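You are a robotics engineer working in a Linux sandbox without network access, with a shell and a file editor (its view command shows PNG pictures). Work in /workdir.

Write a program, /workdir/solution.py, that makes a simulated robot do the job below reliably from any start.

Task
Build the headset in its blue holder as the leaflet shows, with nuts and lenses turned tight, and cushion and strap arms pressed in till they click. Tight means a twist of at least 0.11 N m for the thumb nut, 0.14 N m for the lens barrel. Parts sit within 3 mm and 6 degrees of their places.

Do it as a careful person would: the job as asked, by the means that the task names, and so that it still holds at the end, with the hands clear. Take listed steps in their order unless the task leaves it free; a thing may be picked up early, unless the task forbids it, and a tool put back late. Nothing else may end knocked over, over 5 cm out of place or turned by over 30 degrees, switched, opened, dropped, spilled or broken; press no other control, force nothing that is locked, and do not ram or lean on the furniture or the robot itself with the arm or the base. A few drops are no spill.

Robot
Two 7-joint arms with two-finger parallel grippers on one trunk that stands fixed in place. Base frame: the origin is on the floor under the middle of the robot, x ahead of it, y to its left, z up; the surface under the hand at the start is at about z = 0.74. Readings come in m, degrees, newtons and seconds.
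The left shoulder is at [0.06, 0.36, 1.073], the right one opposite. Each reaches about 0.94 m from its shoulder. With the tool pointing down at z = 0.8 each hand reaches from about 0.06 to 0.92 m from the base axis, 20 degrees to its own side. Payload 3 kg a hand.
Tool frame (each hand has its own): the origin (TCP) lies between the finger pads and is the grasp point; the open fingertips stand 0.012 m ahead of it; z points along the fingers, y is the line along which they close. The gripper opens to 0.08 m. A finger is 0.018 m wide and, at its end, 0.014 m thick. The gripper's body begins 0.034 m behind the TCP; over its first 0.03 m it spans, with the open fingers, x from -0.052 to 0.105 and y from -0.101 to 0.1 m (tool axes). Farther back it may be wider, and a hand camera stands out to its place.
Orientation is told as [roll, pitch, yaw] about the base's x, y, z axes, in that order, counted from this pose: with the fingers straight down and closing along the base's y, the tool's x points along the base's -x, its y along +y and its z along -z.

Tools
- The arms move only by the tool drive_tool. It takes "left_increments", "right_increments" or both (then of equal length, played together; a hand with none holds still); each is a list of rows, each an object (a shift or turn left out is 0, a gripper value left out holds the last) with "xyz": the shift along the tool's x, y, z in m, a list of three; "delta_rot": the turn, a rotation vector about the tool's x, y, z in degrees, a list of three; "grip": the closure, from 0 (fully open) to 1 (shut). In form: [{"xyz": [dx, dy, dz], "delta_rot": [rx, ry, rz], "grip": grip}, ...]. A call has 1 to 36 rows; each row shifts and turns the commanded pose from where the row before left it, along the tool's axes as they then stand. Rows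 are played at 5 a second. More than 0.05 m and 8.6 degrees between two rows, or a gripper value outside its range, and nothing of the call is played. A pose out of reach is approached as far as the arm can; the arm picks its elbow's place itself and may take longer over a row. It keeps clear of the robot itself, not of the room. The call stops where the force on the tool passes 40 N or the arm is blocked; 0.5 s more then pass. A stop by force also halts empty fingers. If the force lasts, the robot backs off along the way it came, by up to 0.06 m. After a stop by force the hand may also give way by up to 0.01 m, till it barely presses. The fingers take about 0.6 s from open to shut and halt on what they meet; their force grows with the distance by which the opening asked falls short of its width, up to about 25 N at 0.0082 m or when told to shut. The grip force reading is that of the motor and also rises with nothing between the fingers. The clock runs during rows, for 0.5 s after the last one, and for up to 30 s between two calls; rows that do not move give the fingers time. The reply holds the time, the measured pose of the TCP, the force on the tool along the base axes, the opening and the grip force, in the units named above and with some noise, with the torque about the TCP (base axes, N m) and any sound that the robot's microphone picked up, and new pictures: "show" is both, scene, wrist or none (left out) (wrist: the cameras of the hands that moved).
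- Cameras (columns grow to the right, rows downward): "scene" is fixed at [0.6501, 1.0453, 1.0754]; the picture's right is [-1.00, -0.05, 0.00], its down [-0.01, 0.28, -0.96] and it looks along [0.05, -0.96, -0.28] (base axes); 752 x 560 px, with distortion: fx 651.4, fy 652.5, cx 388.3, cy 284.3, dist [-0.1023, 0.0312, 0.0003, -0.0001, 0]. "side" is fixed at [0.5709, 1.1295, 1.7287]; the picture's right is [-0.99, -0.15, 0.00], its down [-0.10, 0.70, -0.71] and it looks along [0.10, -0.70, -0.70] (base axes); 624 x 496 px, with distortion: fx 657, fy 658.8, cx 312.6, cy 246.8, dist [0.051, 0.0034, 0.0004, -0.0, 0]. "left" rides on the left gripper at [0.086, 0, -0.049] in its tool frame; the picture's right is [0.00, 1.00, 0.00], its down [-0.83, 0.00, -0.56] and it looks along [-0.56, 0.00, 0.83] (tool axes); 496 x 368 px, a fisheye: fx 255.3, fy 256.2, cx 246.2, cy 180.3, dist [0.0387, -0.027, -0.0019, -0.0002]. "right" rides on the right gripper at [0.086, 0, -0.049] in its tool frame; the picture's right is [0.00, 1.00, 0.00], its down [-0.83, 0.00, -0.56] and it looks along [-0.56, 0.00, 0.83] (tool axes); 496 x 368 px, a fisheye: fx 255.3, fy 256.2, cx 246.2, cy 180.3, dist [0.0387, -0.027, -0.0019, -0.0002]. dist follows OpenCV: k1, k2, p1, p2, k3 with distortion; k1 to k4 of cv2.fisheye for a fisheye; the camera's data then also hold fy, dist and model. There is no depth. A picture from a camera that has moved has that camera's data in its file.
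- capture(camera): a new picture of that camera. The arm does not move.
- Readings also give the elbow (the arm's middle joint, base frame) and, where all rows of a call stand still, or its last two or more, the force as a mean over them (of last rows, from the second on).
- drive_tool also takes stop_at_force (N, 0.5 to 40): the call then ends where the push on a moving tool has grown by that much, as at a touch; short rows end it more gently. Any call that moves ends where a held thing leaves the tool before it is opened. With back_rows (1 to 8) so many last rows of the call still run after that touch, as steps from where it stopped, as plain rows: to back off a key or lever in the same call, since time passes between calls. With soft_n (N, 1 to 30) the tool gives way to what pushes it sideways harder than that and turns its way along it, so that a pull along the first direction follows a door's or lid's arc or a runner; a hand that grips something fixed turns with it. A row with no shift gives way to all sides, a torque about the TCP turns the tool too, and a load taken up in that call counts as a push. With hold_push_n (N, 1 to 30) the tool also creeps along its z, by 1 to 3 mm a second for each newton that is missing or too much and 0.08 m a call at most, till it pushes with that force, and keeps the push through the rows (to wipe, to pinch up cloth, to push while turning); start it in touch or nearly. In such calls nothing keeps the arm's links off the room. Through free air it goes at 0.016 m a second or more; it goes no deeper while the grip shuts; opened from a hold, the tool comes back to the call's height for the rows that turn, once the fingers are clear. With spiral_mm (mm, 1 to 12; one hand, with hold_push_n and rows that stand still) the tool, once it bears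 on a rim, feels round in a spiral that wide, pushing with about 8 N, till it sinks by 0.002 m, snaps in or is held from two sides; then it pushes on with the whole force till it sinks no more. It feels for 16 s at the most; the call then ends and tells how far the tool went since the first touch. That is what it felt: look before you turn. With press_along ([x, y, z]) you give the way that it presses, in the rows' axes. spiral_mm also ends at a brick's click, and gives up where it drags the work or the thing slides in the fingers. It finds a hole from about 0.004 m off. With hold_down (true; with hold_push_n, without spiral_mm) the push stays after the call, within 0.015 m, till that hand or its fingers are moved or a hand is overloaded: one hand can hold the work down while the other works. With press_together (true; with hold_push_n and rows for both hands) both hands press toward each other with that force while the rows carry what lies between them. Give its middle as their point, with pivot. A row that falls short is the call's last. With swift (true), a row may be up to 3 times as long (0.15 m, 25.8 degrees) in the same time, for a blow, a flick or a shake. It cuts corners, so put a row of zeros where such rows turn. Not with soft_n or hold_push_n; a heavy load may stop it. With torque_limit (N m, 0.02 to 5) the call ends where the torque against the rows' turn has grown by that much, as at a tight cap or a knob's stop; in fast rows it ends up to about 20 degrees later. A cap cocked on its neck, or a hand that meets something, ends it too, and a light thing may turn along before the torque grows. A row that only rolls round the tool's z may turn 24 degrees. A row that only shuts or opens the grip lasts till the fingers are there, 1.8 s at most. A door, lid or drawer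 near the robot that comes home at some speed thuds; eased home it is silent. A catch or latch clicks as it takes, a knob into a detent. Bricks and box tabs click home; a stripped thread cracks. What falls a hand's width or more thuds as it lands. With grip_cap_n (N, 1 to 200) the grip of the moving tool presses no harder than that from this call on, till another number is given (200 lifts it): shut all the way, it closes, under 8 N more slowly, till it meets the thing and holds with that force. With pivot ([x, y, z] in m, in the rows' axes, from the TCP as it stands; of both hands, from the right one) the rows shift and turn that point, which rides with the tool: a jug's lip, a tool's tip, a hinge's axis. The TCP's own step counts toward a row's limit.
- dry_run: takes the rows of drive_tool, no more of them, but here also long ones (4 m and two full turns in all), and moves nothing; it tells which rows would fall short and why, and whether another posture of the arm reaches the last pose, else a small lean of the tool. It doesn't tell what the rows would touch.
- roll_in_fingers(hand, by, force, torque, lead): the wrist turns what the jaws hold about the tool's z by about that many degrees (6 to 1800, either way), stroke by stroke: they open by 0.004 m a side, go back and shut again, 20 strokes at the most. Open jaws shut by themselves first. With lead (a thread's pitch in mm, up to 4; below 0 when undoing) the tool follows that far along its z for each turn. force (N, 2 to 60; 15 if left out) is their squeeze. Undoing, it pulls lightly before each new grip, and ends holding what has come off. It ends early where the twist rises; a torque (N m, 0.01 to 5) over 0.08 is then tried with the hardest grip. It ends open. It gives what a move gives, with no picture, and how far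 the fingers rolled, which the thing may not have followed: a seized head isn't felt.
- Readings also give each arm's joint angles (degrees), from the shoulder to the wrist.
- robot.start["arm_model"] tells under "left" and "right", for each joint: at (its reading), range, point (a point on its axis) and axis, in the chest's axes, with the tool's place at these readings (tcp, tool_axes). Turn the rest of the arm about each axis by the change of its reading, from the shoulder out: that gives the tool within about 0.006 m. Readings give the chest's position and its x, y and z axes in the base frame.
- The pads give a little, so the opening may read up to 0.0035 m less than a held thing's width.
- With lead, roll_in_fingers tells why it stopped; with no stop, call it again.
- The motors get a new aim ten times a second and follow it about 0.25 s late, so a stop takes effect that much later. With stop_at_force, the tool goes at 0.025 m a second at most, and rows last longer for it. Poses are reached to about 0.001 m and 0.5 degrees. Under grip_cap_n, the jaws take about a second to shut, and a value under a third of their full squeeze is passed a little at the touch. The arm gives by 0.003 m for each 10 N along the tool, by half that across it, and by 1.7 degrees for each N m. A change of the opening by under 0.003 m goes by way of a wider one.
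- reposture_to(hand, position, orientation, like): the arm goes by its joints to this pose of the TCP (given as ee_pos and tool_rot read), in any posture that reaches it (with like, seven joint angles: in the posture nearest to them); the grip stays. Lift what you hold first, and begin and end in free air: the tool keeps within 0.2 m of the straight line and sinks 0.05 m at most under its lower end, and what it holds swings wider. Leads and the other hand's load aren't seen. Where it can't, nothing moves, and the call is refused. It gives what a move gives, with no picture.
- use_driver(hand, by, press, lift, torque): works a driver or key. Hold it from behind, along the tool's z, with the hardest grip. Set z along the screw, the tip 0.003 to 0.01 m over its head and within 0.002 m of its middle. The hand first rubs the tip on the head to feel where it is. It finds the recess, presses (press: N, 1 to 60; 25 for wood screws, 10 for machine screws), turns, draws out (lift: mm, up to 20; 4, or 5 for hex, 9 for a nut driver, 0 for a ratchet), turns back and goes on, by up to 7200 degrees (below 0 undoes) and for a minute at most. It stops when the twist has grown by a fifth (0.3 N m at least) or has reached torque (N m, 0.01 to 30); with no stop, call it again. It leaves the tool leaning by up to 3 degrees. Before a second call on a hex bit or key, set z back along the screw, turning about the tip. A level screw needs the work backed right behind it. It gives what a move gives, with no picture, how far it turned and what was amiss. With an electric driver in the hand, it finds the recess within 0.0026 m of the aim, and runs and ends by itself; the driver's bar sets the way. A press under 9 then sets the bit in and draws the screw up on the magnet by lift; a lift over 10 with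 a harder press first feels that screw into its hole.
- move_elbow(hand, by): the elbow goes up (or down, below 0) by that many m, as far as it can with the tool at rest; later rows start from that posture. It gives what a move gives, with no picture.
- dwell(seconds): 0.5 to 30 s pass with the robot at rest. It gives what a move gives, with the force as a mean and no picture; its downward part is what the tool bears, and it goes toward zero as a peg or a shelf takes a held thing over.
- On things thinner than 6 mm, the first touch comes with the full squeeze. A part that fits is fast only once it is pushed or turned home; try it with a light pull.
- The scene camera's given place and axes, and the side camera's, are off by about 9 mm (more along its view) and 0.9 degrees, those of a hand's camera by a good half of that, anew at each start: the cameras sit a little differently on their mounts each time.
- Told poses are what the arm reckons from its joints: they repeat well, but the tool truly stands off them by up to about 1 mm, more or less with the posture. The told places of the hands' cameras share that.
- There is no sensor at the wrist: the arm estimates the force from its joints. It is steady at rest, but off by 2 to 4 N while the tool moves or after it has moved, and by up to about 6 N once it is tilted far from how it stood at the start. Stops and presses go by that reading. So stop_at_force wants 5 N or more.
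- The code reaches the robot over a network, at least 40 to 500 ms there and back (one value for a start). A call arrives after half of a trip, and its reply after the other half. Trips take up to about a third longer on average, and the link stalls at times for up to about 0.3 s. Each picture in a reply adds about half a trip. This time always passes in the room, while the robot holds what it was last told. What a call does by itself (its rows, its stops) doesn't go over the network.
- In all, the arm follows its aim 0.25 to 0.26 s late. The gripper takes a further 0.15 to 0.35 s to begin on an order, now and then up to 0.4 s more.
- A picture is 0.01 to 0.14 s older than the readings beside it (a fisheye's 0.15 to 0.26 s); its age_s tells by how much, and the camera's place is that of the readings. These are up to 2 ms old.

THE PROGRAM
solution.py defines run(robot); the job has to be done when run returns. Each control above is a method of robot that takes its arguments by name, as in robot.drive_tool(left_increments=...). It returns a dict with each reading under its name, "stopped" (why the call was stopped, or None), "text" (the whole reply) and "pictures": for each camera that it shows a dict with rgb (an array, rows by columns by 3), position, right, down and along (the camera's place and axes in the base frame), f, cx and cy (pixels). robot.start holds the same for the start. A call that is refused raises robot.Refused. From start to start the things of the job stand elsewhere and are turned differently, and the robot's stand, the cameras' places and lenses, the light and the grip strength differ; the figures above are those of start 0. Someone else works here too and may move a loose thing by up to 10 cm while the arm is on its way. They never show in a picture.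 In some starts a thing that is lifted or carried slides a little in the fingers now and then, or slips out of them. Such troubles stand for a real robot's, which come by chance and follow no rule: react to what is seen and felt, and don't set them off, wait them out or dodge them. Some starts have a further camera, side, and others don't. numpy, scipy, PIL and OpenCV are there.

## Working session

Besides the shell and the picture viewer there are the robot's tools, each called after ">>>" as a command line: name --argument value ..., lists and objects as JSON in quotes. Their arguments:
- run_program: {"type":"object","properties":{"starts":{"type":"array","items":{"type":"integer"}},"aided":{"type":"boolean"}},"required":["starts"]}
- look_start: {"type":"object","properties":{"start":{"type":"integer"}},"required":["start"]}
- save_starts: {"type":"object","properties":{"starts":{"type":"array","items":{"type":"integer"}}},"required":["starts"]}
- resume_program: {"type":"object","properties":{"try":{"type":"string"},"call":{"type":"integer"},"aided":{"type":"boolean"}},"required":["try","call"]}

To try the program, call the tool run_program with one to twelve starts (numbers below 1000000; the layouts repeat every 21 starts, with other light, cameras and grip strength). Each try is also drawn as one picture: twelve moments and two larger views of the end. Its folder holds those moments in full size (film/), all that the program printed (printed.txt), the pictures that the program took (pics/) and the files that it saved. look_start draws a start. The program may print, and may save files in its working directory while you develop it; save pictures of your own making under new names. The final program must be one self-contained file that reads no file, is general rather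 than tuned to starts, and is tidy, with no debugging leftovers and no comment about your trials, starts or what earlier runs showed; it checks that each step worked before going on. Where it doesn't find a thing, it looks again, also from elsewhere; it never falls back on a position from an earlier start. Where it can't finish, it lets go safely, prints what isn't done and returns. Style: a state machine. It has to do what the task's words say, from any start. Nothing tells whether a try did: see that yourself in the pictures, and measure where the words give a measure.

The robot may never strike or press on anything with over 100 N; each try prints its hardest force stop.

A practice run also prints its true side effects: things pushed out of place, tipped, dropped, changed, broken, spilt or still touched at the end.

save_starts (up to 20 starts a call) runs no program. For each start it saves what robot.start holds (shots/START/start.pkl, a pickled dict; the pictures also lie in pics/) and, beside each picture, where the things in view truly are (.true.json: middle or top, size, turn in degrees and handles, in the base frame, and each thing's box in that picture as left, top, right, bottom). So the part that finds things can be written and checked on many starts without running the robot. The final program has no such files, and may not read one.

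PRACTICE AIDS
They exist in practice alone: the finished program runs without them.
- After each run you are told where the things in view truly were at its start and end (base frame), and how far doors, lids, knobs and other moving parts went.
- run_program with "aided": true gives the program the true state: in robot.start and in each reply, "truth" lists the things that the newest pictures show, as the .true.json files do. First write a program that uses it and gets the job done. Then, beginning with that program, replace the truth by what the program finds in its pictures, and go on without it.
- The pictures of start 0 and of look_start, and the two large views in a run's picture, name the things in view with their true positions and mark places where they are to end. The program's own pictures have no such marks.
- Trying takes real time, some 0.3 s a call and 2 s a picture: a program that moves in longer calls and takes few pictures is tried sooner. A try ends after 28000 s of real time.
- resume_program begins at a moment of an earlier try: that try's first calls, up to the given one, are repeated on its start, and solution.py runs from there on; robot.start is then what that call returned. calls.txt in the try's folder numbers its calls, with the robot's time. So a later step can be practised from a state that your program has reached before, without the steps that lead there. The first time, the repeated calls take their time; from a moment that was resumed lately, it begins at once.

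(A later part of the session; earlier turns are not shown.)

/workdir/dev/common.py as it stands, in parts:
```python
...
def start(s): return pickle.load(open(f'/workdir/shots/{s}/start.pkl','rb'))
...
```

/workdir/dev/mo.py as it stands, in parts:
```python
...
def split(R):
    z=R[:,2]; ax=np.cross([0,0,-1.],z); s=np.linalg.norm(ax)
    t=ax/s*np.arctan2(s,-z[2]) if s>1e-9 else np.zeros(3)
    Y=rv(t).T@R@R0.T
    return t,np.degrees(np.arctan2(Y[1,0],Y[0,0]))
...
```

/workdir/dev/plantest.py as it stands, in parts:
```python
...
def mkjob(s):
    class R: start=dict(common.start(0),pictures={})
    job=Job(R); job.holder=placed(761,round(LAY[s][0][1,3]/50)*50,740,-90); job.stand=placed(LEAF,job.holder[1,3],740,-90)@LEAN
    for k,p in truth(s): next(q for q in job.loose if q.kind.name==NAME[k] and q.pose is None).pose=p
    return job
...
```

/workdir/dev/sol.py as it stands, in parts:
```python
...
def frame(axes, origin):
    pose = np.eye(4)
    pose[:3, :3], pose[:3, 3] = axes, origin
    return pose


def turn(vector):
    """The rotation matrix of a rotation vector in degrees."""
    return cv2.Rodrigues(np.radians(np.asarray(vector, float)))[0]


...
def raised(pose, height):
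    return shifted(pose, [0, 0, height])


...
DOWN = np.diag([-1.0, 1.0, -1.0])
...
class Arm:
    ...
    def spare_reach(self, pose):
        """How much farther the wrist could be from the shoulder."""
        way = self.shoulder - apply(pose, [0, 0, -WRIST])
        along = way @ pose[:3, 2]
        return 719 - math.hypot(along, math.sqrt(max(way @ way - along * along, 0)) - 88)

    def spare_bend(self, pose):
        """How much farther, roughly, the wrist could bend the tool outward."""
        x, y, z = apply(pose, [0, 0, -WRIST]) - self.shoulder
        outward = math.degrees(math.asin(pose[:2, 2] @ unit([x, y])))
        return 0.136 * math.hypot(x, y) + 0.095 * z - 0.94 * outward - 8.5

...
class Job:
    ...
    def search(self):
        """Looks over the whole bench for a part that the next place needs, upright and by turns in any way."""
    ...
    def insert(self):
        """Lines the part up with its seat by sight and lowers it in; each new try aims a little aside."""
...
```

View /workdir/v/a.png

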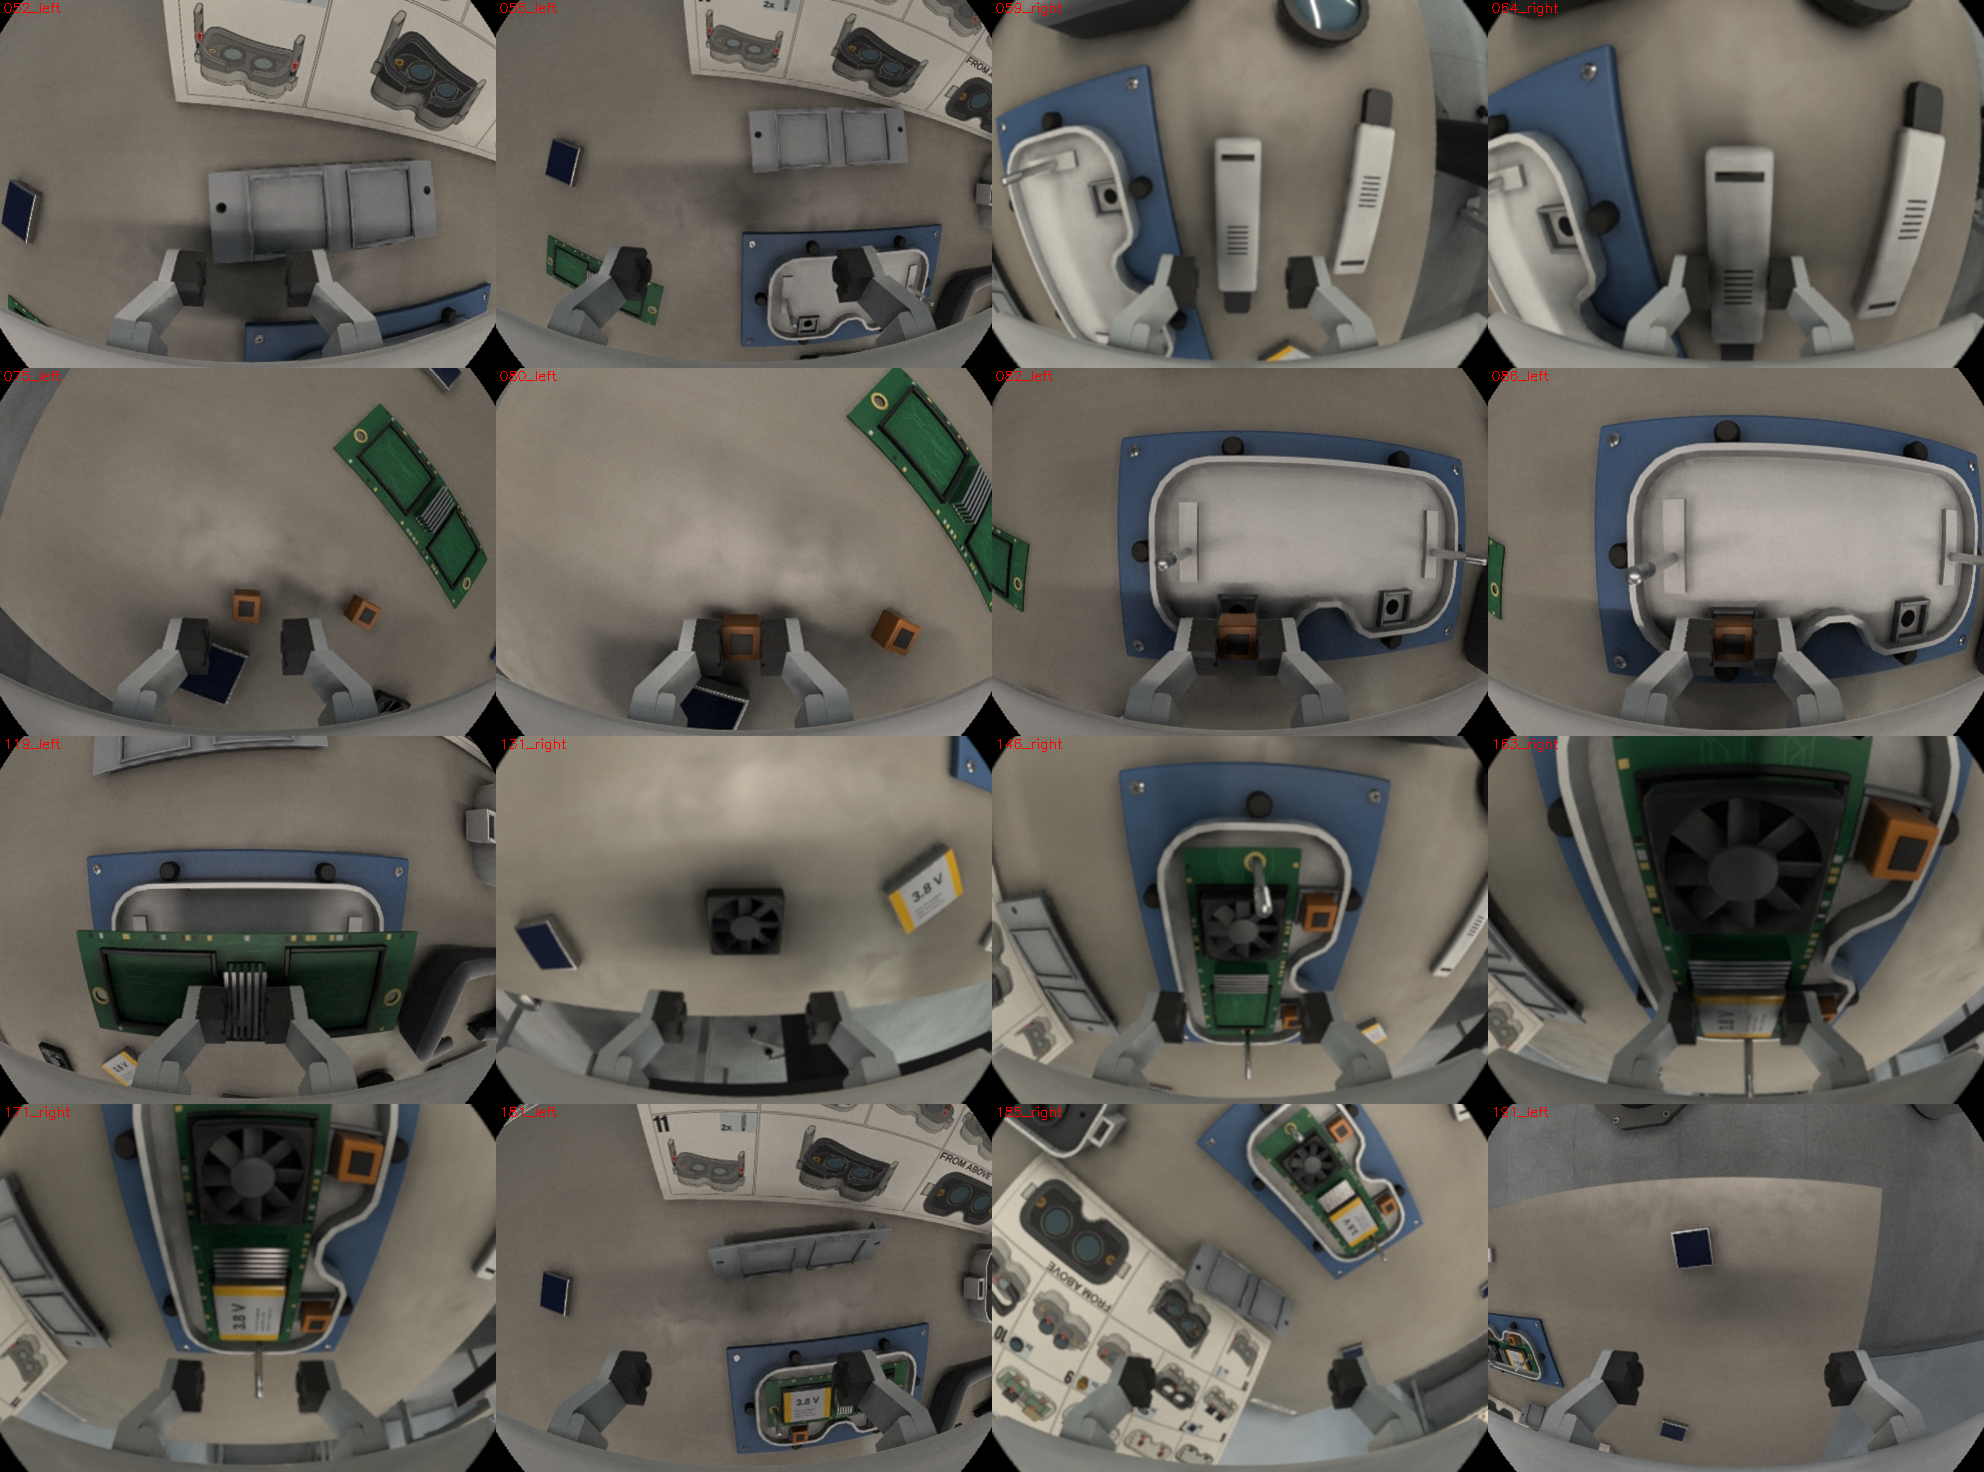

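```bash
cd /workdir; R=runs/070_start129; P=$R/pics; python3 dev/show.py v/a.png 3 3 $R/film/03_169s.png@300,200,560,400 $R/film/04_245s.png@300,200,560,400 $R/film/05_357s.png@300,200,560,400 $P/055_left.png@220,40,480,240 $P/181_left.png@180,40,440,240 $P/185_right.png@120,80,380,280; sed -n 128,156p $R/calls.txt | tr '\n' ';'; grep -n "def carrier_shape" -A18 src/30_models.py; grep -n "def screen_shape" -A10 src/30_models.py;  grep -n "def stand_shape" -B12 -A25 src/30_models.py
```

```text
128 284.4 s drive_tool;129 286.8 s drive_tool;130 286.9 s capture;131 288.2 s drive_tool;132 290.6 s drive_tool;133 294.6 s drive_tool;134 295.6 s drive_tool;135 296.8 s drive_tool;136 296.9 s capture;137 298.1 s drive_tool;138 302.1 s drive_tool;139 303.1 s drive_tool;140 304.5 s drive_tool;141 305.5 s drive_tool;142 306.9 s drive_tool;143 308.3 s drive_tool;144 308.4 s capture;145 315.1 s drive_tool;146 318.5 s drive_tool;147 320.6 s drive_tool;148 322.0 s drive_tool;149 329.9 s drive_tool;150 330.7 s drive_tool;151 337.9 s drive_tool;152 338.0 s capture;153 351.7 s drive_tool;154 356.7 s drive_tool;155 356.8 s capture;156 359.9 s drive_tool;91:def carrier_shape():
92-    shape = Shape(3.0)
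93-    shape.prism(rectangle(0, 0, 160, 55.6), 11, 14, crease=0.7, sides=0, foot=0.3)
94-    for side in (-1, 1):
95-        shape.bulk(rectangle(side * STUD, 0, 14, 44), 0, 11)
96-        shape.mark(rectangle(side * STUD, 0, 14, 44)[::-1], 0, weight=0.5, face=UNDER)
97-        shape.mark(circle(side * STUD, -PLATE, 3.5, 12)[::-1], 0, -1, 2.0, UNDER)
98-        bay = rectangle(side * EYE[0], EYE[1] - PLATE, 44.8, 44.8)
99-        shape.prism(inset(bay, -2.5), 14, 17.5, [bay], sign=-1, top=0, crease=0, sides=0, foot=0.3)
100-        shape.walls(bay[::-1], 14, 17.5, sign=-1, top=0, crease=0, sides=0, foot=0.6)
101-        shape.mark(circle(side * STUD, -PLATE, 3.5, 12), 14, -1, 2.0)
102-        shape.swatch('grey', grid(side * EYE[0], 0, 30, 30, 3, 3) + grid(side * 69, 12, 10, 18, 2, 2), 14)
103-    shape.swatch('bench', around(rectangle(0, 0, 184, 80), 16), 0)
104-    return shape.finish()
105-
106-
107-def screen_shape():
108-    shape = Shape(2.5, 90)
109-    shape.prism(rectangle(0, 0, 44, 44), 0, 9, top=0.4, crease=0.4)
107:def screen_shape():
108-    shape = Shape(2.5, 90)
109-    shape.prism(rectangle(0, 0, 44, 44), 0, 9, top=0.4, crease=0.4)
110-    shape.mark(rectangle(0, 0, 40.5, 40.5), 9, -1)
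111-    shape.swatch('navy', grid(0, 0, 32, 32, 4, 4), 9)
112-    shape.body_colour('label', around(rectangle(0, 0, 39, 39), 16), 4.5)
113-    shape.swatch('bench', around(rectangle(0, 0, 64, 64), 8), 0)
114-    return shape.finish()
115-
116-
117-def housing_shape():
204-    shape = Shape(8.0, cell=2.0)
205-    corners = apply(LEAN, [(-209, 0, 0), (209, 0, 0), (209, 299, 0), (-209, 299, 0)])
206-    for a, b in zip(corners, np.roll(corners, -1, 0)):
207-        shape.line(a, b, 1)
208-    shape.bulk(rectangle(0, 30, 400, 10), 0, 5)
209-    for up, us in (6, np.linspace(-200, 200, 21)), (40, (-202, -60, 202)), (80, (-202, -60, 202)):
210-        _, v, z = apply(LEAN, [0, up, 0])
211-        shape.swatch('white', [(u, v) for u in us], z)
212-    shape.swatch('bench', grid(0, -12, 440, 0, 16, 1) + grid(0, 15, 450, 20, 2, 3), 0)
213-    return shape.finish()
214-
215-
216:def stand_shape():
217-    """The room that the leaflet and its stand take up, in the plane of the sheet."""
218-    shape = Shape(100.0, cell=2.0)
219-    shape.prism(rectangle(0, 145, 430, 320), -120, 2)
220-    return shape.finish()
221-
222-
223-def brink_shape():
224-    """What lies beyond the edges of the bench, in the holder's frame."""
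225-    shape = Shape(1000.0, cell=4.0)
226-    shape.prism(rectangle(0, 50, 1700, 900), -40, -1, [rectangle(0, 80, 1184, 640)])
227-    return shape.finish()
```

View /workdir/v/a.png

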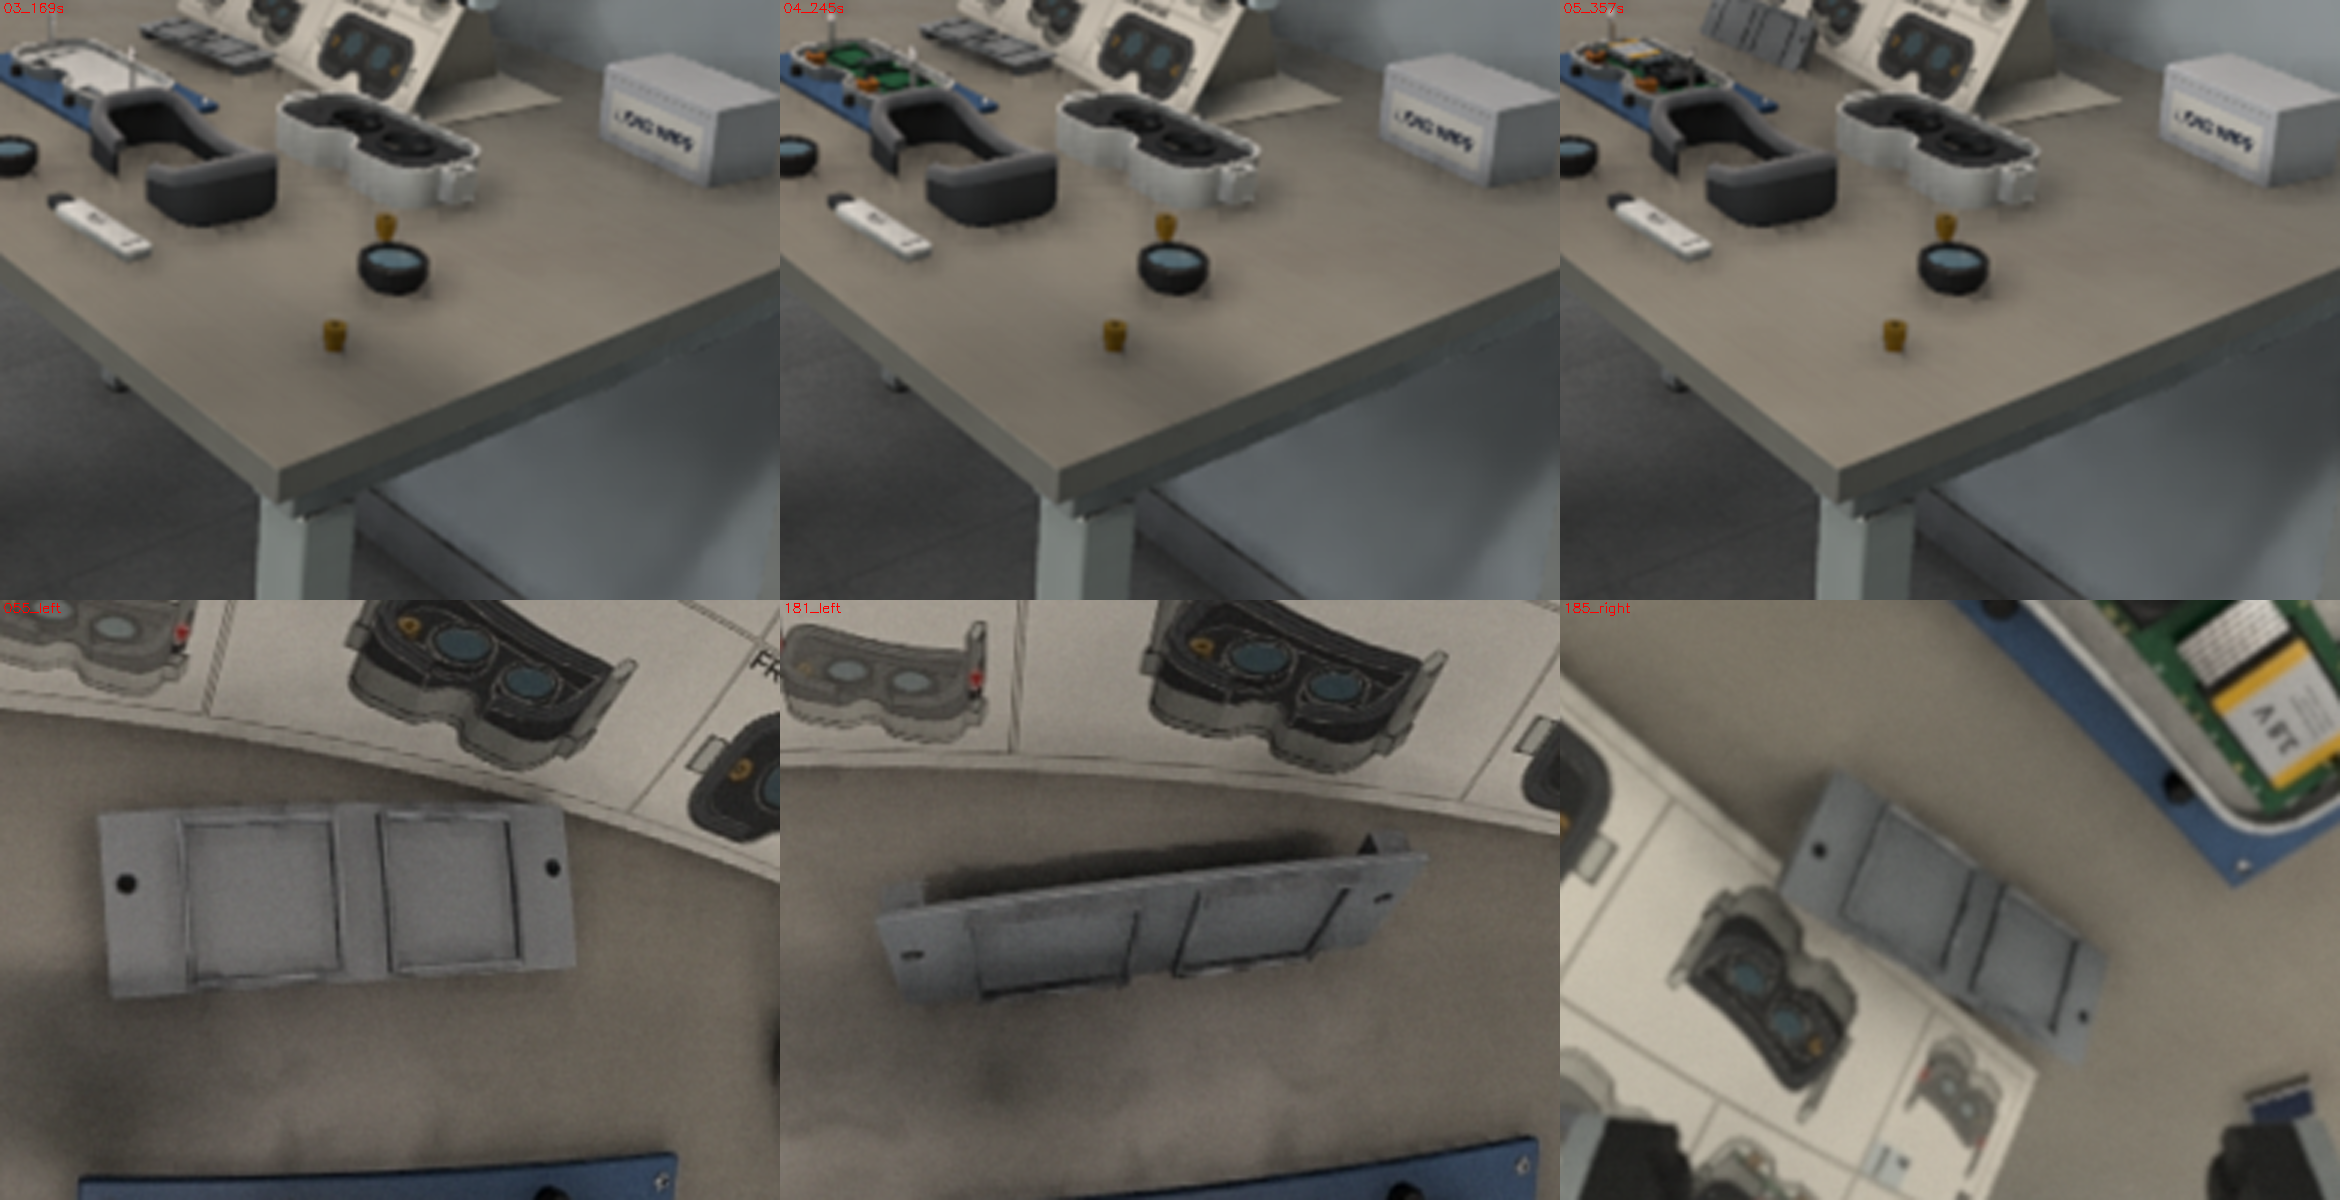

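```bash
cd /workdir; R=runs/070_start130; P=$R/pics; ls $P | grep png | sed 's/.png//' | tr '\n' ' '; wc -l $R/calls.txt; cat dev/mc.py; cat dev/plantest.py | head -60
```

```text
000_left 000_right 000_scene 000_side 004_right 007_right 009_right 012_right 014_right 017_right 019_right 022_right 024_right 028_left 031_left 033_left 036_left 038_left 041_left 044_left 047_left 050_left 052_left 056_right 061_right 073_left 077_left 080_left 083_left 087_left 090_left 094_left 097_left 100_left 104_left 107_left 111_left 114_left 117_left 124_left 128_left 132_right 136_right 140_right 143_right 147_right 151_left 155_left 159_left 162_left 166_left 169_left 173_left 183_right 187_right 190_right 193_right 196_right 198_right 202_right 206_left 210_left 213_left 217_left 221_left 222_left 223_left 224_left 225_left 227_left 228_left 229_left 230_left 232_left 233_left 234_left 235_left 204 runs/070_start130/calls.txt
from plantest import *
import sys
rng=np.random.default_rng(int(sys.argv[1])); N=int(sys.argv[2]); tot=collections.Counter(); bad=collections.Counter(); drag=collections.Counter(); out=[]
for s in range(int(sys.argv[1])%2,21,2):
    job=mkjob(s)
    for place in job.places:
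        part=next(p for p in job.loose if p.kind is place.kind); was=part.pose; job.place=place
        th=job.things(part); pts=solid_points(part.kind.shape); n=0
        for k in range(N*6):
            a=rng.uniform(0,2*np.pi); r=rng.uniform(40,100); pose=shifted(was,[r*np.cos(a),r*np.sin(a),0])
            P=apply(pose,pts)
            if room(P+[0,0,1],th)<3 or P[:,0].max()>1120 or pose[0,3]<510: continue
            n+=1; part.pose=pose; tot[part.kind.name]+=1
            if not any(pick_hold(a,part.kind.shape,g,pose,th) for g in part.fit_grasps() for a in job.arms):
                if drag_plan(job.arms,part,th): drag[part.kind.name]+=1
                else: bad[part.kind.name]+=1; out.append((s,place.name,pose)); print('   ',s,place.name,six_of(pose)[[0,1,5]].round(),'y0',job.holder[1,3],flush=True)
            if n>=N: break
        part.pose=was; place.filled=True; job.loose.remove(part)
for k in tot: print(k,tot[k],'drag',drag[k],'bad',bad[k])
pickle.dump(out,open('/tmp/mc%s.pkl'%sys.argv[1],'wb'))
from dv import *
import time,sys,sol
LAY=pickle.load(open('/workdir/dev/layouts.pkl','rb'))
NAME={'board':'main board','battery':'battery','fan':'fan','carrier':'screen carrier','housing':'visor housing','camera':'camera module','screen':'eye screen','nut':'thumb nut','lens':'lens barrel','strap':'strap arm','cushion':'face cushion'}
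import os; LEAF=float(os.environ.get('LEAF',955))
def mkjob(s):
    class R: start=dict(common.start(0),pictures={})
    job=Job(R); job.holder=placed(761,round(LAY[s][0][1,3]/50)*50,740,-90); job.stand=placed(LEAF,job.holder[1,3],740,-90)@LEAN
    for k,p in truth(s): next(q for q in job.loose if q.kind.name==NAME[k] and q.pose is None).pose=p
    return job
if __name__=='__main__':
  for s in map(int,sys.argv[1:]):
    t0=time.time(); job=mkjob(s); out=[]
    for it in range(60):
        try:
            t1=time.time(); st=job.choose()
            if st.__name__=='finish': break
            if st.__name__!='approach': raise Stuck(st.__name__)
        except Stuck as e:
            job.part=next(p for p in job.loose if p.kind is job.place.kind); out.append('!!%s NONE %s!!'%(job.part.kind.name,job.part.pose is not None and six_of(job.part.pose)[[0,1,5]].round())); job.place.filled=True; job.loose.remove(job.part); continue
        P=job.plan
        if not P.final or P.cost>=3 or time.time()-t1>5: out.append('%s:%s%d/%.0f%s%s'%(job.part.kind.name.split()[-1][:3],P.arm.hand[0].upper(),180-tilt_of(P.grasp.pose),P.cost,'' if P.final else '>(%d,%d)'%tuple(P.goal[:2,3]),'' if time.time()-t1<5 else '{%.0fs}'%(time.time()-t1)))
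        if P.final: job.place.filled=True; job.loose.remove(job.part)
        else: job.part.pose=P.goal; job.part.moves+=1
    print(s,'y%d'%job.holder[1,3],' '.join(out),'%.0fs'%(time.time()-t0),flush=True)
```

View /workdir/runs/070_start130/film.png

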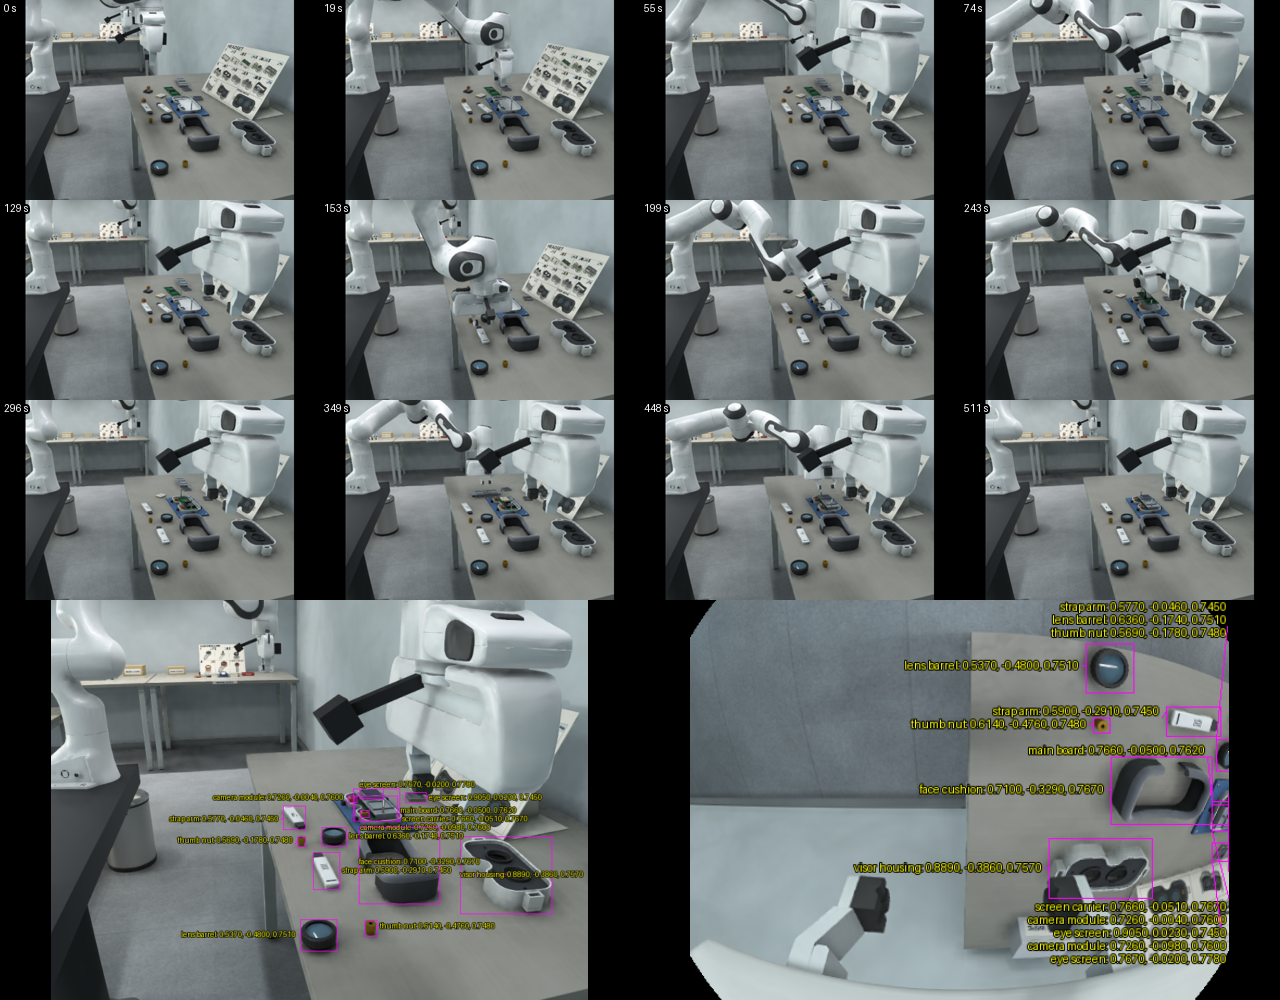

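```bash
cd /workdir; cat > /tmp/c.py <<'P'
import sys; sys.path.insert(0,'/workdir/dev')
from plantest import *
import glob,re
# leaflet poses seen in logs
L={}
for fn in sorted(glob.glob('/workdir/runs/0[5-7]*/log.txt')):
    t=open(fn).read(); m=re.search(r'  leaflet \[([^]]*)\]',t); h=re.search(r'holder \[([^]]*)\]',t)
    if m and h: L.setdefault(int(re.search(r'start(\d+)',fn)[1])%21,[]).append(([float(x) for x in m[1].split()],[float(x) for x in h[1].split()]))
for k in sorted(L): print(k,[(round(a[0]),round(a[1]),round(a[5]),round(b[1])) for a,b in L[k]][:4])
pickle.dump(L,open('/workdir/dev/leaflets.pkl','wb'))
job=mkjob(130%21); arm=job.arms[0]
for tilt in 0,20,30,40,45,50,55,58,62:
    best=None
    for r in range(700,1000,2):
        t=frame(turn([0,-tilt,0])@DOWN,[60+r,360,740+9+12*math.cos(math.radians(tilt))+9*math.sin(math.radians(tilt))])
        if arm.spare_reach(t)>=2: best=(r,round(arm.spare_bend(t)),round(arm.spare_reach(raised(t,45))))
    print(tilt,best)
P
python3 /tmp/c.py; grep -n "def gripper_boxes" -A22 src/*.py | cut -d- -f3-; grep -n "def holder_shape" -B14 -A22 src/30_models.py | cut -d- -f2-; grep -n "leaflet \[" runs/071*/log.txt
```

```text
src/40_vision.py:30:def gripper_boxes(width):
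    """The gripper as boxes in the tool's frame, each a low and a high corner; fingers first."""
    boxes = []
    for side in (-1, 1):
        for half, inner, outer, back, tip in ((9, 0, 14.5, -4, 12), (9.5, 8, 19, -12, -4),
                                              (10, 12, 24, -20, -12), (10.5, 0, 27.5, -34, -20)):
            ys = sorted([side * (width / 2 + inner), side * (width / 2 + outer)])
            boxes.append(((-half, ys[0], back), (half, ys[1], tip)))
    boxes += [((-23, -102, -110), (23, 102, -34)), ((-53, -18, -84), (-23, 18, -43)),
              ((74, -17, -84), (113, 17, -47))]
    return np.array(boxes, float)


class View:
    """A picture of a hand's camera, with where it was taken from and the things known to cover the bench."""

    def __init__(self, picture, tool, mount, width, covers=()):
        self.picture, self.tool, self.width, self.covers = picture, tool, width, covers
        self.rgb = np.ascontiguousarray(picture['rgb'])
        self.smooth = cv2.GaussianBlur((self.rgb.astype(np.float32) / 255) ** GAMMA, (0, 0), 0.6)
        self.focal = np.array([picture['f'], picture.get('fy', picture['f'])])
        self.centre = np.array([picture['cx'], picture['cy']])
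        self.remount(mount)
    shape.mark(VISOR, 21, 1)
    shape.mark(inset(VISOR, 3)[::-1], 21, 1, 0.6)
    shape.bulk(VISOR, 6, 11)
    for side in (-1, 1):
        shape.prism(rectangle(side * STUD, 5, 9.6, 41.6), 11, 15, sign=1, top=0.4, crease=0.4, sides=0, foot=0)
        shape.prism(circle(side * STUD, 0, 2.5, 12), 15, 55, top=0, crease=0, sides=0.4, foot=0)
        shape.bulk(circle(side * STUD, 0, 2.5, 12), 15, 60)
        shape.mark(circle(side * POCKET[0], POCKET[1], 5, 12), 11.2, -1, 2.0)
        shape.bulk(rectangle(side * POCKET[0], POCKET[1], 21.2, 21.2), 11, 16.5,
                   [rectangle(side * POCKET[0], POCKET[1], 17, 17)])
    shape.swatch('white', grid(0, 10, 110, 30, 5, 2), 11)
    return shape.finish()


32:def holder_shape():
    """The blue holder with the front cover between its posts."""
    shape = Shape(4.0)
    plate = rectangle(0, 0, 235.4, 135.4)
    shape.prism(plate, 0, 6, top=0.6, **BARE)
    for side, (u, v) in itertools.product((-1, 1), ((50, -54.6), (50, 54.6), (98.6, 0))):
        shape.prism(circle(side * u, v, 6.1, 12), 6, 15.5, sign=-1, crease=0)
    shape.swatch('blue', around(inset(plate, 4), 28), 6)
    shape.swatch('blue', [(0, -40), (0, -46), (0, -52), (-8, -46), (8, -46)], 6)
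    return cover_shape(shape)


def camera_shape():
    shape = Shape(1.5, 90)
    shape.prism(rectangle(0, 0, 15.4, 15.4), 0, 15.5, sides=1.0, foot=0.6)
    shape.mark(rectangle(0, 0, 9.2, 9.2), 16.2, -1)
    shape.mark(circle(0, 0, 4.9, 18)[::-1], -0.1, -1, 1.3, UNDER)
    shape.swatch('orange', around(rectangle(0, 0, 12.5, 12.5), 8), 15.5)
    shape.swatch('bench', circle(0, 0, 24, 8), 0)
    return shape.finish()


def board_shape():
runs/071_start123/log.txt:27:     seen p36 leaflet [(0.72, '[930 66 -90]'), (0.48, '[931 100 -90]')]
runs/071_start123/log.txt:28:  leaflet [930.4 66.4 740.1 -0.0 -0.0 -90.4]
runs/071_start129/log.txt:27:     seen p36 leaflet [(0.3, '[962 -86 -98]'), (0.25, '[973 -38 -101]')]
runs/071_start129/log.txt:29:     seen p38 leaflet [(0.65, '[957 -90 -97]'), (0.32, '[961 -55 -97]')]
runs/071_start129/log.txt:30:  leaflet [957.1 -90.0 740.2 0.0 -0.1 -97.0]
runs/071_start130/log.txt:27:     seen p36 leaflet [(0.39, '[957 -38 -87]'), (0.25, '[972 -120 -86]')]
runs/071_start130/log.txt:28:  leaflet [957.0 -38.1 740.1 0.0 0.0 -86.7]Traceback (most recent call last):
  File "/tmp/c.py", line 8, in <module>
    if m and h: L.setdefault(int(re.search(r'start(\d+)',fn)[1])%21,[]).append(([float(x) for x in m[1].split()],[float(x) for x in h[1].split()]))
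                                                                                                                  ~~~~~^^^
ValueError: could not convert string to float: '(0.5,'
```

```bash
cd /workdir; sed -i "s/h=re.search(r'holder \\\\\[(\[^]\]\*)\\\\\]',t)/h=re.search(r\"'\\\\] holder \\\\[([^]]*)\\\\]\",t)/" /tmp/c.py; grep -n "h=re" /tmp/c.py; python3 /tmp/c.py; nproc
```

```text
7:    t=open(fn).read(); m=re.search(r'  leaflet \[([^]]*)\]',t); h=re.search(r"'\] holder \[([^]]*)\]",t)
0 [(954, 166, -102, 100)]
1 [(873, -18, -88, 0), (873, -17, -88, 0)]
2 [(949, 34, -84, 49)]
3 [(958, -90, -98, -50), (957, -90, -97, -50), (957, -90, -97, -50)]
4 [(953, -46, -83, -50), (955, -46, -83, -50), (957, -38, -87, -51)]
5 [(927, -35, -90, 0)]
6 [(946, 79, -79, 50), (947, 77, -78, 50)]
7 [(966, 63, -97, 50), (967, 60, -98, 49), (967, 62, -98, 50)]
8 [(949, 23, -91, 100), (947, 24, -92, 100)]
9 [(944, 93, -92, 50), (946, 91, -92, 49), (944, 92, -92, 49), (946, 90, -92, 49)]
10 [(950, -36, -77, -50), (944, -46, -75, -50), (947, -44, -74, -50)]
11 [(930, -4, -91, 0), (930, -5, -91, -1), (930, -4, -91, 0)]
12 [(914, -88, -85, -51), (914, -88, -84, -50), (916, -88, -84, -50), (919, -79, -88, -50)]
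13 [(968, 65, -85, 50), (969, 64, -85, 50), (967, 63, -85, 49)]
14 [(943, -35, -91, -50), (942, -80, -90, -49), (943, -33, -90, -50)]
15 [(949, 57, -91, 49), (949, 57, -91, 49), (950, 58, -91, 49)]
16 [(945, 147, -98, 149), (945, 149, -97, 151), (944, 147, -98, 150)]
17 [(951, 40, -99, 49), (952, 40, -99, 50)]
18 [(932, 66, -91, 100), (930, 66, -90, 101)]
19 [(858, -44, -95, -50), (950, -50, -90, -49)]
20 [(934, 68, -87, 0)]
0 (796, 90, 8)
20 (854, 68, 11)
30 (874, 56, 13)
40 (886, 42, 15)
45 (888, 35, 16)
50 (888, 27, 17)
55 (886, 19, 18)
58 (884, 14, 18)
62 (878, 8, 20)
2
```

```bash
cd /workdir; cat > /tmp/d.py <<'P'
import glob,re,numpy as np
n=0;k=0
for fn in sorted(glob.glob('runs/0[3-7]*/log.txt')):
    t=open(fn).read()
    if t.startswith('resumed') or 'resumed (' in t[:300]: continue
    A=[(m.start(),m) for m in re.finditer(r'APPROACH @(\d+) .* <- (.*?) (left|right) tilt.*\[([^]]*)\]',t)]
    if len(A)<12: continue
    n+=1
    for i,(p,m) in enumerate(A[:-1]):
        seg=t[p:A[i+1][0]]; m2=A[i+1][1]
        if 'PICK' not in seg and 'RECOVER' not in seg and m2[2]==m[2]:
            a=np.array(m[4].split(),float);b=np.array(m2[4].split(),float)
            if a[4]<1 and b[4]<1 and 12<np.hypot(*(b-a)[:2])<125:
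                k+=1; print(fn[5:17],i,m[2],a[:2],'->',b[:2],'d',(b-a)[:2].round(),round(np.hypot(*(b-a)[:2])),'yaw',round(b[3]-a[3]))
print(n,k)
P
python3 /tmp/d.py
```

```text
Traceback (most recent call last):
  File "/tmp/d.py", line 13, in <module>
    if a[4]<1 and b[4]<1 and 12<np.hypot(*(b-a)[:2])<125:
       ~^^^
IndexError: index 4 is out of bounds for axis 0 with size 3
```

```bash
cd /workdir; sed -i 's/if a\[4\]<1/if len(a)>4 and a[4]<1/' /tmp/d.py; python3 /tmp/d.py
```

```text
042_start65/ 2 camera module [613.9 244.1] -> [570.2 298.3] d [-44.  54.] 70 yaw 4
042_start67/ 21 strap arm [619.4 -98.1] -> [615.7  -9.3] d [-4. 89.] 89 yaw 0
042_start69/ 12 thumb nut [570.5 -69.7] -> [624.4 -13.3] d [54. 56.] 78 yaw 0
044_start45/ 16 thumb nut [ 769.7 -455.3] -> [ 838.9 -455. ] d [69.  0.] 69 yaw 0
044_start50/ 20 lens barrel [712.6 -54.3] -> [715.9 -68.5] d [  3. -14.] 15 yaw 0
044_start52/ 33 strap arm [586.6 -79.7] -> [566.9 -90.1] d [-20. -10.] 22 yaw 22
053_start73/ 2 camera module [729.4 313.1] -> [695.6 352.4] d [-34.  39.] 52 yaw -18
053_start75/ 2 camera module [862.   43.3] -> [839.5 105.1] d [-22.  62.] 66 yaw 8
053_start75/ 4 main board [733.1 132.1] -> [721.1 134.7] d [-12.   3.] 12 yaw 0
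054_start101 36 face cushion [ 699.1 -283.9] -> [ 675.5 -304.8] d [-24. -21.] 32 yaw -4
054_start101 47 strap arm [597.8  47.2] -> [577.2  52.4] d [-21.   5.] 21 yaw -19
055_start79/ 3 camera module [592.5 319.3] -> [619.7 225.1] d [ 27. -94.] 98 yaw 7
055_start83/ 3 main board [705.6 314.3] -> [740.6 368.9] d [35. 55.] 65 yaw 1
060_start87/ 3 camera module [671.6 254. ] -> [598.1 256.8] d [-74.   3.] 74 yaw -6
060_start88/ 14 thumb nut [ 613.1 -476.5] -> [ 568.7 -522.8] d [-44. -46.] 64 yaw 0
060_start89/ 10 eye screen [629.6   9.8] -> [641.   15.4] d [11.  6.] 13 yaw -31
060_start90/ 1 camera module [655.5 232.5] -> [626.9 150.6] d [-29. -82.] 87 yaw 7
061_start100 31 face cushion [ 690.6 -367.2] -> [ 684.6 -464.9] d [ -6. -98.] 98 yaw 0
061_start101 41 strap arm [551.5 -48.9] -> [510.5 -19.1] d [-41.  30.] 51 yaw -67
061_start101 43 strap arm [531.  -15.1] -> [511.2 -17.1] d [-20.  -2.] 20 yaw 180
064_start94/ 8 screen carrier [690.8 130. ] -> [683.6 178.2] d [-7. 48.] 49 yaw 3
064_start95/ 6 screen carrier [873.4 372.7] -> [948.6 434.3] d [75. 62.] 97 yaw 6
064_start99/ 19 strap arm [610.   90.1] -> [589.5 -15.8] d [ -20. -106.] 108 yaw -104
066_start112 8 screen carrier [797.3 367.9] -> [885.9 359.2] d [89. -9.] 89 yaw 5
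066_start115 1 camera module [548.1 -20.8] -> [592.9  37.8] d [45. 59.] 74 yaw -2
066_start117 14 thumb nut [ 543.7 -322.7] -> [ 543.6 -385.5] d [ -0. -63.] 63 yaw 0
071_start123 4 main board [757.6 483. ] -> [690.7 451.6] d [-67. -31.] 74 yaw 27
73 27
```

```bash
cd /workdir; cp -r src src_070; cat src/10_geometry.py | sed -n 1,92p; grep -n "def solid_points" -B2 -A16 src/20_shape.py; grep -n "^def room" -A16 src/20_shape.py; cat dev/sub.py; cat dev/dr.py dev/p9.py
```

```text
# ---------------------------------------------------------------- geometry

def placed(x=0.0, y=0.0, z=0.0, yaw=0.0):
    """An upright pose."""
    c, s = math.cos(math.radians(yaw)), math.sin(math.radians(yaw))
    return np.array([[c, -s, 0, x], [s, c, 0, y], [0, 0, 1, z], [0, 0, 0, 1.0]])


def frame(axes, origin):
    pose = np.eye(4)
    pose[:3, :3], pose[:3, 3] = axes, origin
    return pose


def turn(vector):
    """The rotation matrix of a rotation vector in degrees."""
    return cv2.Rodrigues(np.radians(np.asarray(vector, float)))[0]


def turn_of(axes):
    return Rotation.from_matrix(axes[:3, :3]).as_rotvec(degrees=True)


def motion(six):
    """A pose from a shift and a rotation vector."""
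    return frame(turn(six[3:]), six[:3])


def six_of(pose):
    return np.r_[pose[:3, 3], turn_of(pose)]


def inverse(pose):
    return np.linalg.inv(pose)


def apply(pose, points):
    return np.asarray(points, float) @ pose[:3, :3].T + pose[:3, 3]


def shifted(pose, shift):
    return frame(pose[:3, :3], pose[:3, 3] + shift)


def raised(pose, height):
    return shifted(pose, [0, 0, height])


def levelled(pose, z):
    return placed(*pose[:2, 3], z, yaw_of(pose))


def yaw_of(pose):
    return math.degrees(math.atan2(pose[1, 0] - pose[0, 1], pose[0, 0] + pose[1, 1]))


def tilt_of(pose):
    return math.degrees(math.acos(min(1.0, max(-1.0, pose[2, 2]))))


def wrap(angle, period=360.0):
    return (angle + period / 2) % period - period / 2


def unit(vector):
    return vector / np.maximum(np.linalg.norm(vector, axis=-1, keepdims=True), 1e-9)


def distance(a, b):
    return float(np.linalg.norm(a[:3, 3] - b[:3, 3]))


def rectangle(u, v, length, width):
    return np.array([[1, -1], [1, 1], [-1, 1], [-1, -1]]) * [length / 2, width / 2] + [u, v]


def circle(u, v, radius, sides=24):
    angles = np.arange(sides) * 2 * np.pi / sides
    return np.c_[u + radius * np.cos(angles), v + radius * np.sin(angles)]


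def mirrored(half):
    """A closed outline from its right half, given from front to back."""
    half = np.array(half, float)
    return np.r_[half, half[::-1] * [-1, 1]]


def inset(outline, by):
    along = unit(np.roll(outline, -1, 0) - outline)
    inward = np.c_[-along[:, 1], along[:, 0]]
    both = inward + np.roll(inward, 1, 0)
    return outline + by * both / np.sum(both * inward, 1, keepdims=True)
145-
146-@functools.cache
147:def solid_points(shape):
148-    """Points along the edges of a thing's solids."""
149-    points = []
150-    for low, high, outline, _ in shape.prisms:
151-        length = np.linalg.norm(np.roll(outline, -1, 0) - outline, axis=1).sum()
152-        ring = np.r_[outline[::max(1, len(outline) // 8)], around(outline, math.ceil(length / 6))]
153-        points += [np.c_[ring, np.full(len(ring), z)] for z in (low, high)]
154-    return np.concatenate(points)
155-
156-
157-def resting(shape, spin, yaw=0.0):
158-    """The pose of a thing turned back by a yaw, then by a rotation vector, lying with its middle over the origin."""
159-    axes = turn(spin) @ turn([0, 0, -yaw])
160-    pose = frame(axes, -axes @ shape.middle)
161-    return raised(pose, -apply(pose, solid_points(shape))[:, 2].min())
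162-
163-
164:def room(points, things, radii=0.0, enough=Shape.BORDER):
165-    """The least distance from points or balls to any of the things, up to what is enough."""
166-    radii = np.broadcast_to(radii, len(points))
167-    least, low, high = min(enough, Shape.BORDER - radii.max()), points.min(0), points.max(0)
168-    for shape, pose in things:
169-        if math.dist(pose[:3, 3], np.clip(pose[:3, 3], low, high)) < shape.extent:
170-            local = (points - pose[:3, 3]) @ pose[:3, :3]
171-            slack = (Shape.BORDER - least - radii)[:, None]
172-            near = np.all((local > shape.box[0] + slack) & (local < shape.box[1] - slack), 1)
173-            if near.any():
174-                least = min(least, float((shape.clearance(local[near]) - radii[near]).min()))
175-    return least
def sub(f,a,b,n=None):
    f=f if '/' in f else __import__('glob').glob('/workdir/src/%s*.py'%f)[0]
    s=open(f).read(); assert a in s,(f,a); assert n or s.count(a)==1,(f,a,s.count(a)); open(f,'w').write(s.replace(a,b))
def cut(f,a,b,new):
    f=f if '/' in f else __import__('glob').glob('/workdir/src/%s*.py'%f)[0]
    s=open(f).read(); i=s.index(a); j=s.index(b,i) if b else len(s); open(f,'w').write(s[:i]+new+s[j:])
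"""compact story of flips and drops"""
import sys,glob,re
for pat in sys.argv[1:]:
  a=pat.split('_')
  for f in sorted(glob.glob('/workdir/runs/%03d_start%s/log.txt'%(int(a[0]),a[1] if len(a)>1 else '*'))):
    print(f.split('/')[3],end=''); true=''; k=0; on=False
    for l in open(f):
        w=l.split()
        if not w: continue
        if w[0]=='TRUE': true=l
        if w[0] in('FLIP','DROP'): on=True; print('\n ',w[0],w[2] if w[2:] and w[2] not in('row','flipped') else w[1],re.sub(' +',' ',l[l.find('at [')+3:].strip()) if 'row' in l else '',end=' ')
        if w[0]=='TUMBLED':
            k+=1
            if 'NEAR' in l:
                c=[round(x*1e3) for x in eval(true[true.index('['):true.index(']')+1])] if true else [0,0,0]; T=true.split(); m=re.search(r'merit (\S+) \w+ \[(.*?)\] yaw \S+ tilt (\d+)( flat)?',l)
                d=max(abs(float(x)-y) for x,y in zip(m[2].split(),c))
                print('<%d m%s t%s%s/%s z%d%s>'%(k-1,m[1][1:],m[3],'f'*bool(m[4]),T[T.index('tilt')+1] if true else '',c[2]-740,' OFF%d'%d if d>3.5 else ''),end=' ')
        if w[0]=='badge': print('b'+w[1][1:],end=' ')
        if w[0] in('SKIP','Giving','no','flip'): print('!'+l.strip()[:40],end=' ')
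        m=re.match(r'([A-Z_]+) @(\d+)',l)
        if m and on and m[1] not in('CHOOSE','RECOVER','EXAMINE','PICK','TIGHTEN','SCREW','RUN_DOWN','CLICK'):
            print(m[1][:3].lower()+(m[2] if m[1] in('APPROACH','RELOCATE') else ''),end=' ')
            if m[1]=='INSPECT': on=False; print('OK',end=' ')
    print()
"""practice only: turns parts onto their backs, drops loads, and skips a place where the job is stuck"""
from sol import *
import os,re,json,p8
FL={'main board':(56,CROSSWISE,68,2.5),'screen carrier':(56,CROSSWISE,68,4),'fan':(40,SQUARE,13,20),'battery':(36,CROSSWISE,15,26),'eye screen':(44,SQUARE,14,24),'lens barrel':(49,ALL_ROUND,7,16.5)}
def patch(job,log):
    s=re.search(r'start(\d+)',os.getcwd()+' start0').group(1); cfg=json.load(open('/workdir/dev/drops.json')); todo=list(cfg.get('flip'+s,[]))
    p8.patch(job,log); choose=job.choose; step=job.step
    def flip(part):
        k=part.kind; w,yaws,out,floor=FL[k.name]; log('FLIP',k.name)
        for spin,landing,out,floor,tilts in [(0,-112,out,floor,(50,))] if w==56 else [(0,-84,out,1.5 if w!=49 else 6,(50,-25)),(-90,-160,2.5,floor,(45,-25))]:
            th=job.things(part); g=turning(k.shape,w,yaws,spin,landing,out,floor,tilts)
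            H=sorted(filter(None,(pick_hold(a,k.shape,x,part.pose,th) for a in job.arms for x in g)),key=lambda h:h.cost)
            plan=plan_to_spot(H,k,part.pose[:2,3]-[100,0],th)
            if plan is None: log('  no flip plan',spin); return
            job.plan=plan; job.approach()
            if job.pick()!=job.set_down: log('  flip pick failed'); return
            job.set_down(); job.sight_closely()
            if part.pose is None: return
        log('DROP',k.name,'flipped at []')
    def ch():
        r=choose()
        if r==job.approach and job.place.name in todo and job.part.kind is job.place.kind and job.plan.final:
            todo.remove(job.place.name); flip(job.part); return job.choose
        return r
    ch.__name__='choose'; job.choose=ch
    def st(state):
        r=step(state)
        if r==job.give_up and job.held is None:
            log('SKIP',job.place.name); job.place.filled=True
            P=[p for p in job.loose if p.kind is job.place.kind]; job.loose.remove(job.part if job.part in P else P[0]); return job.choose
        return r
    job.step=st
```

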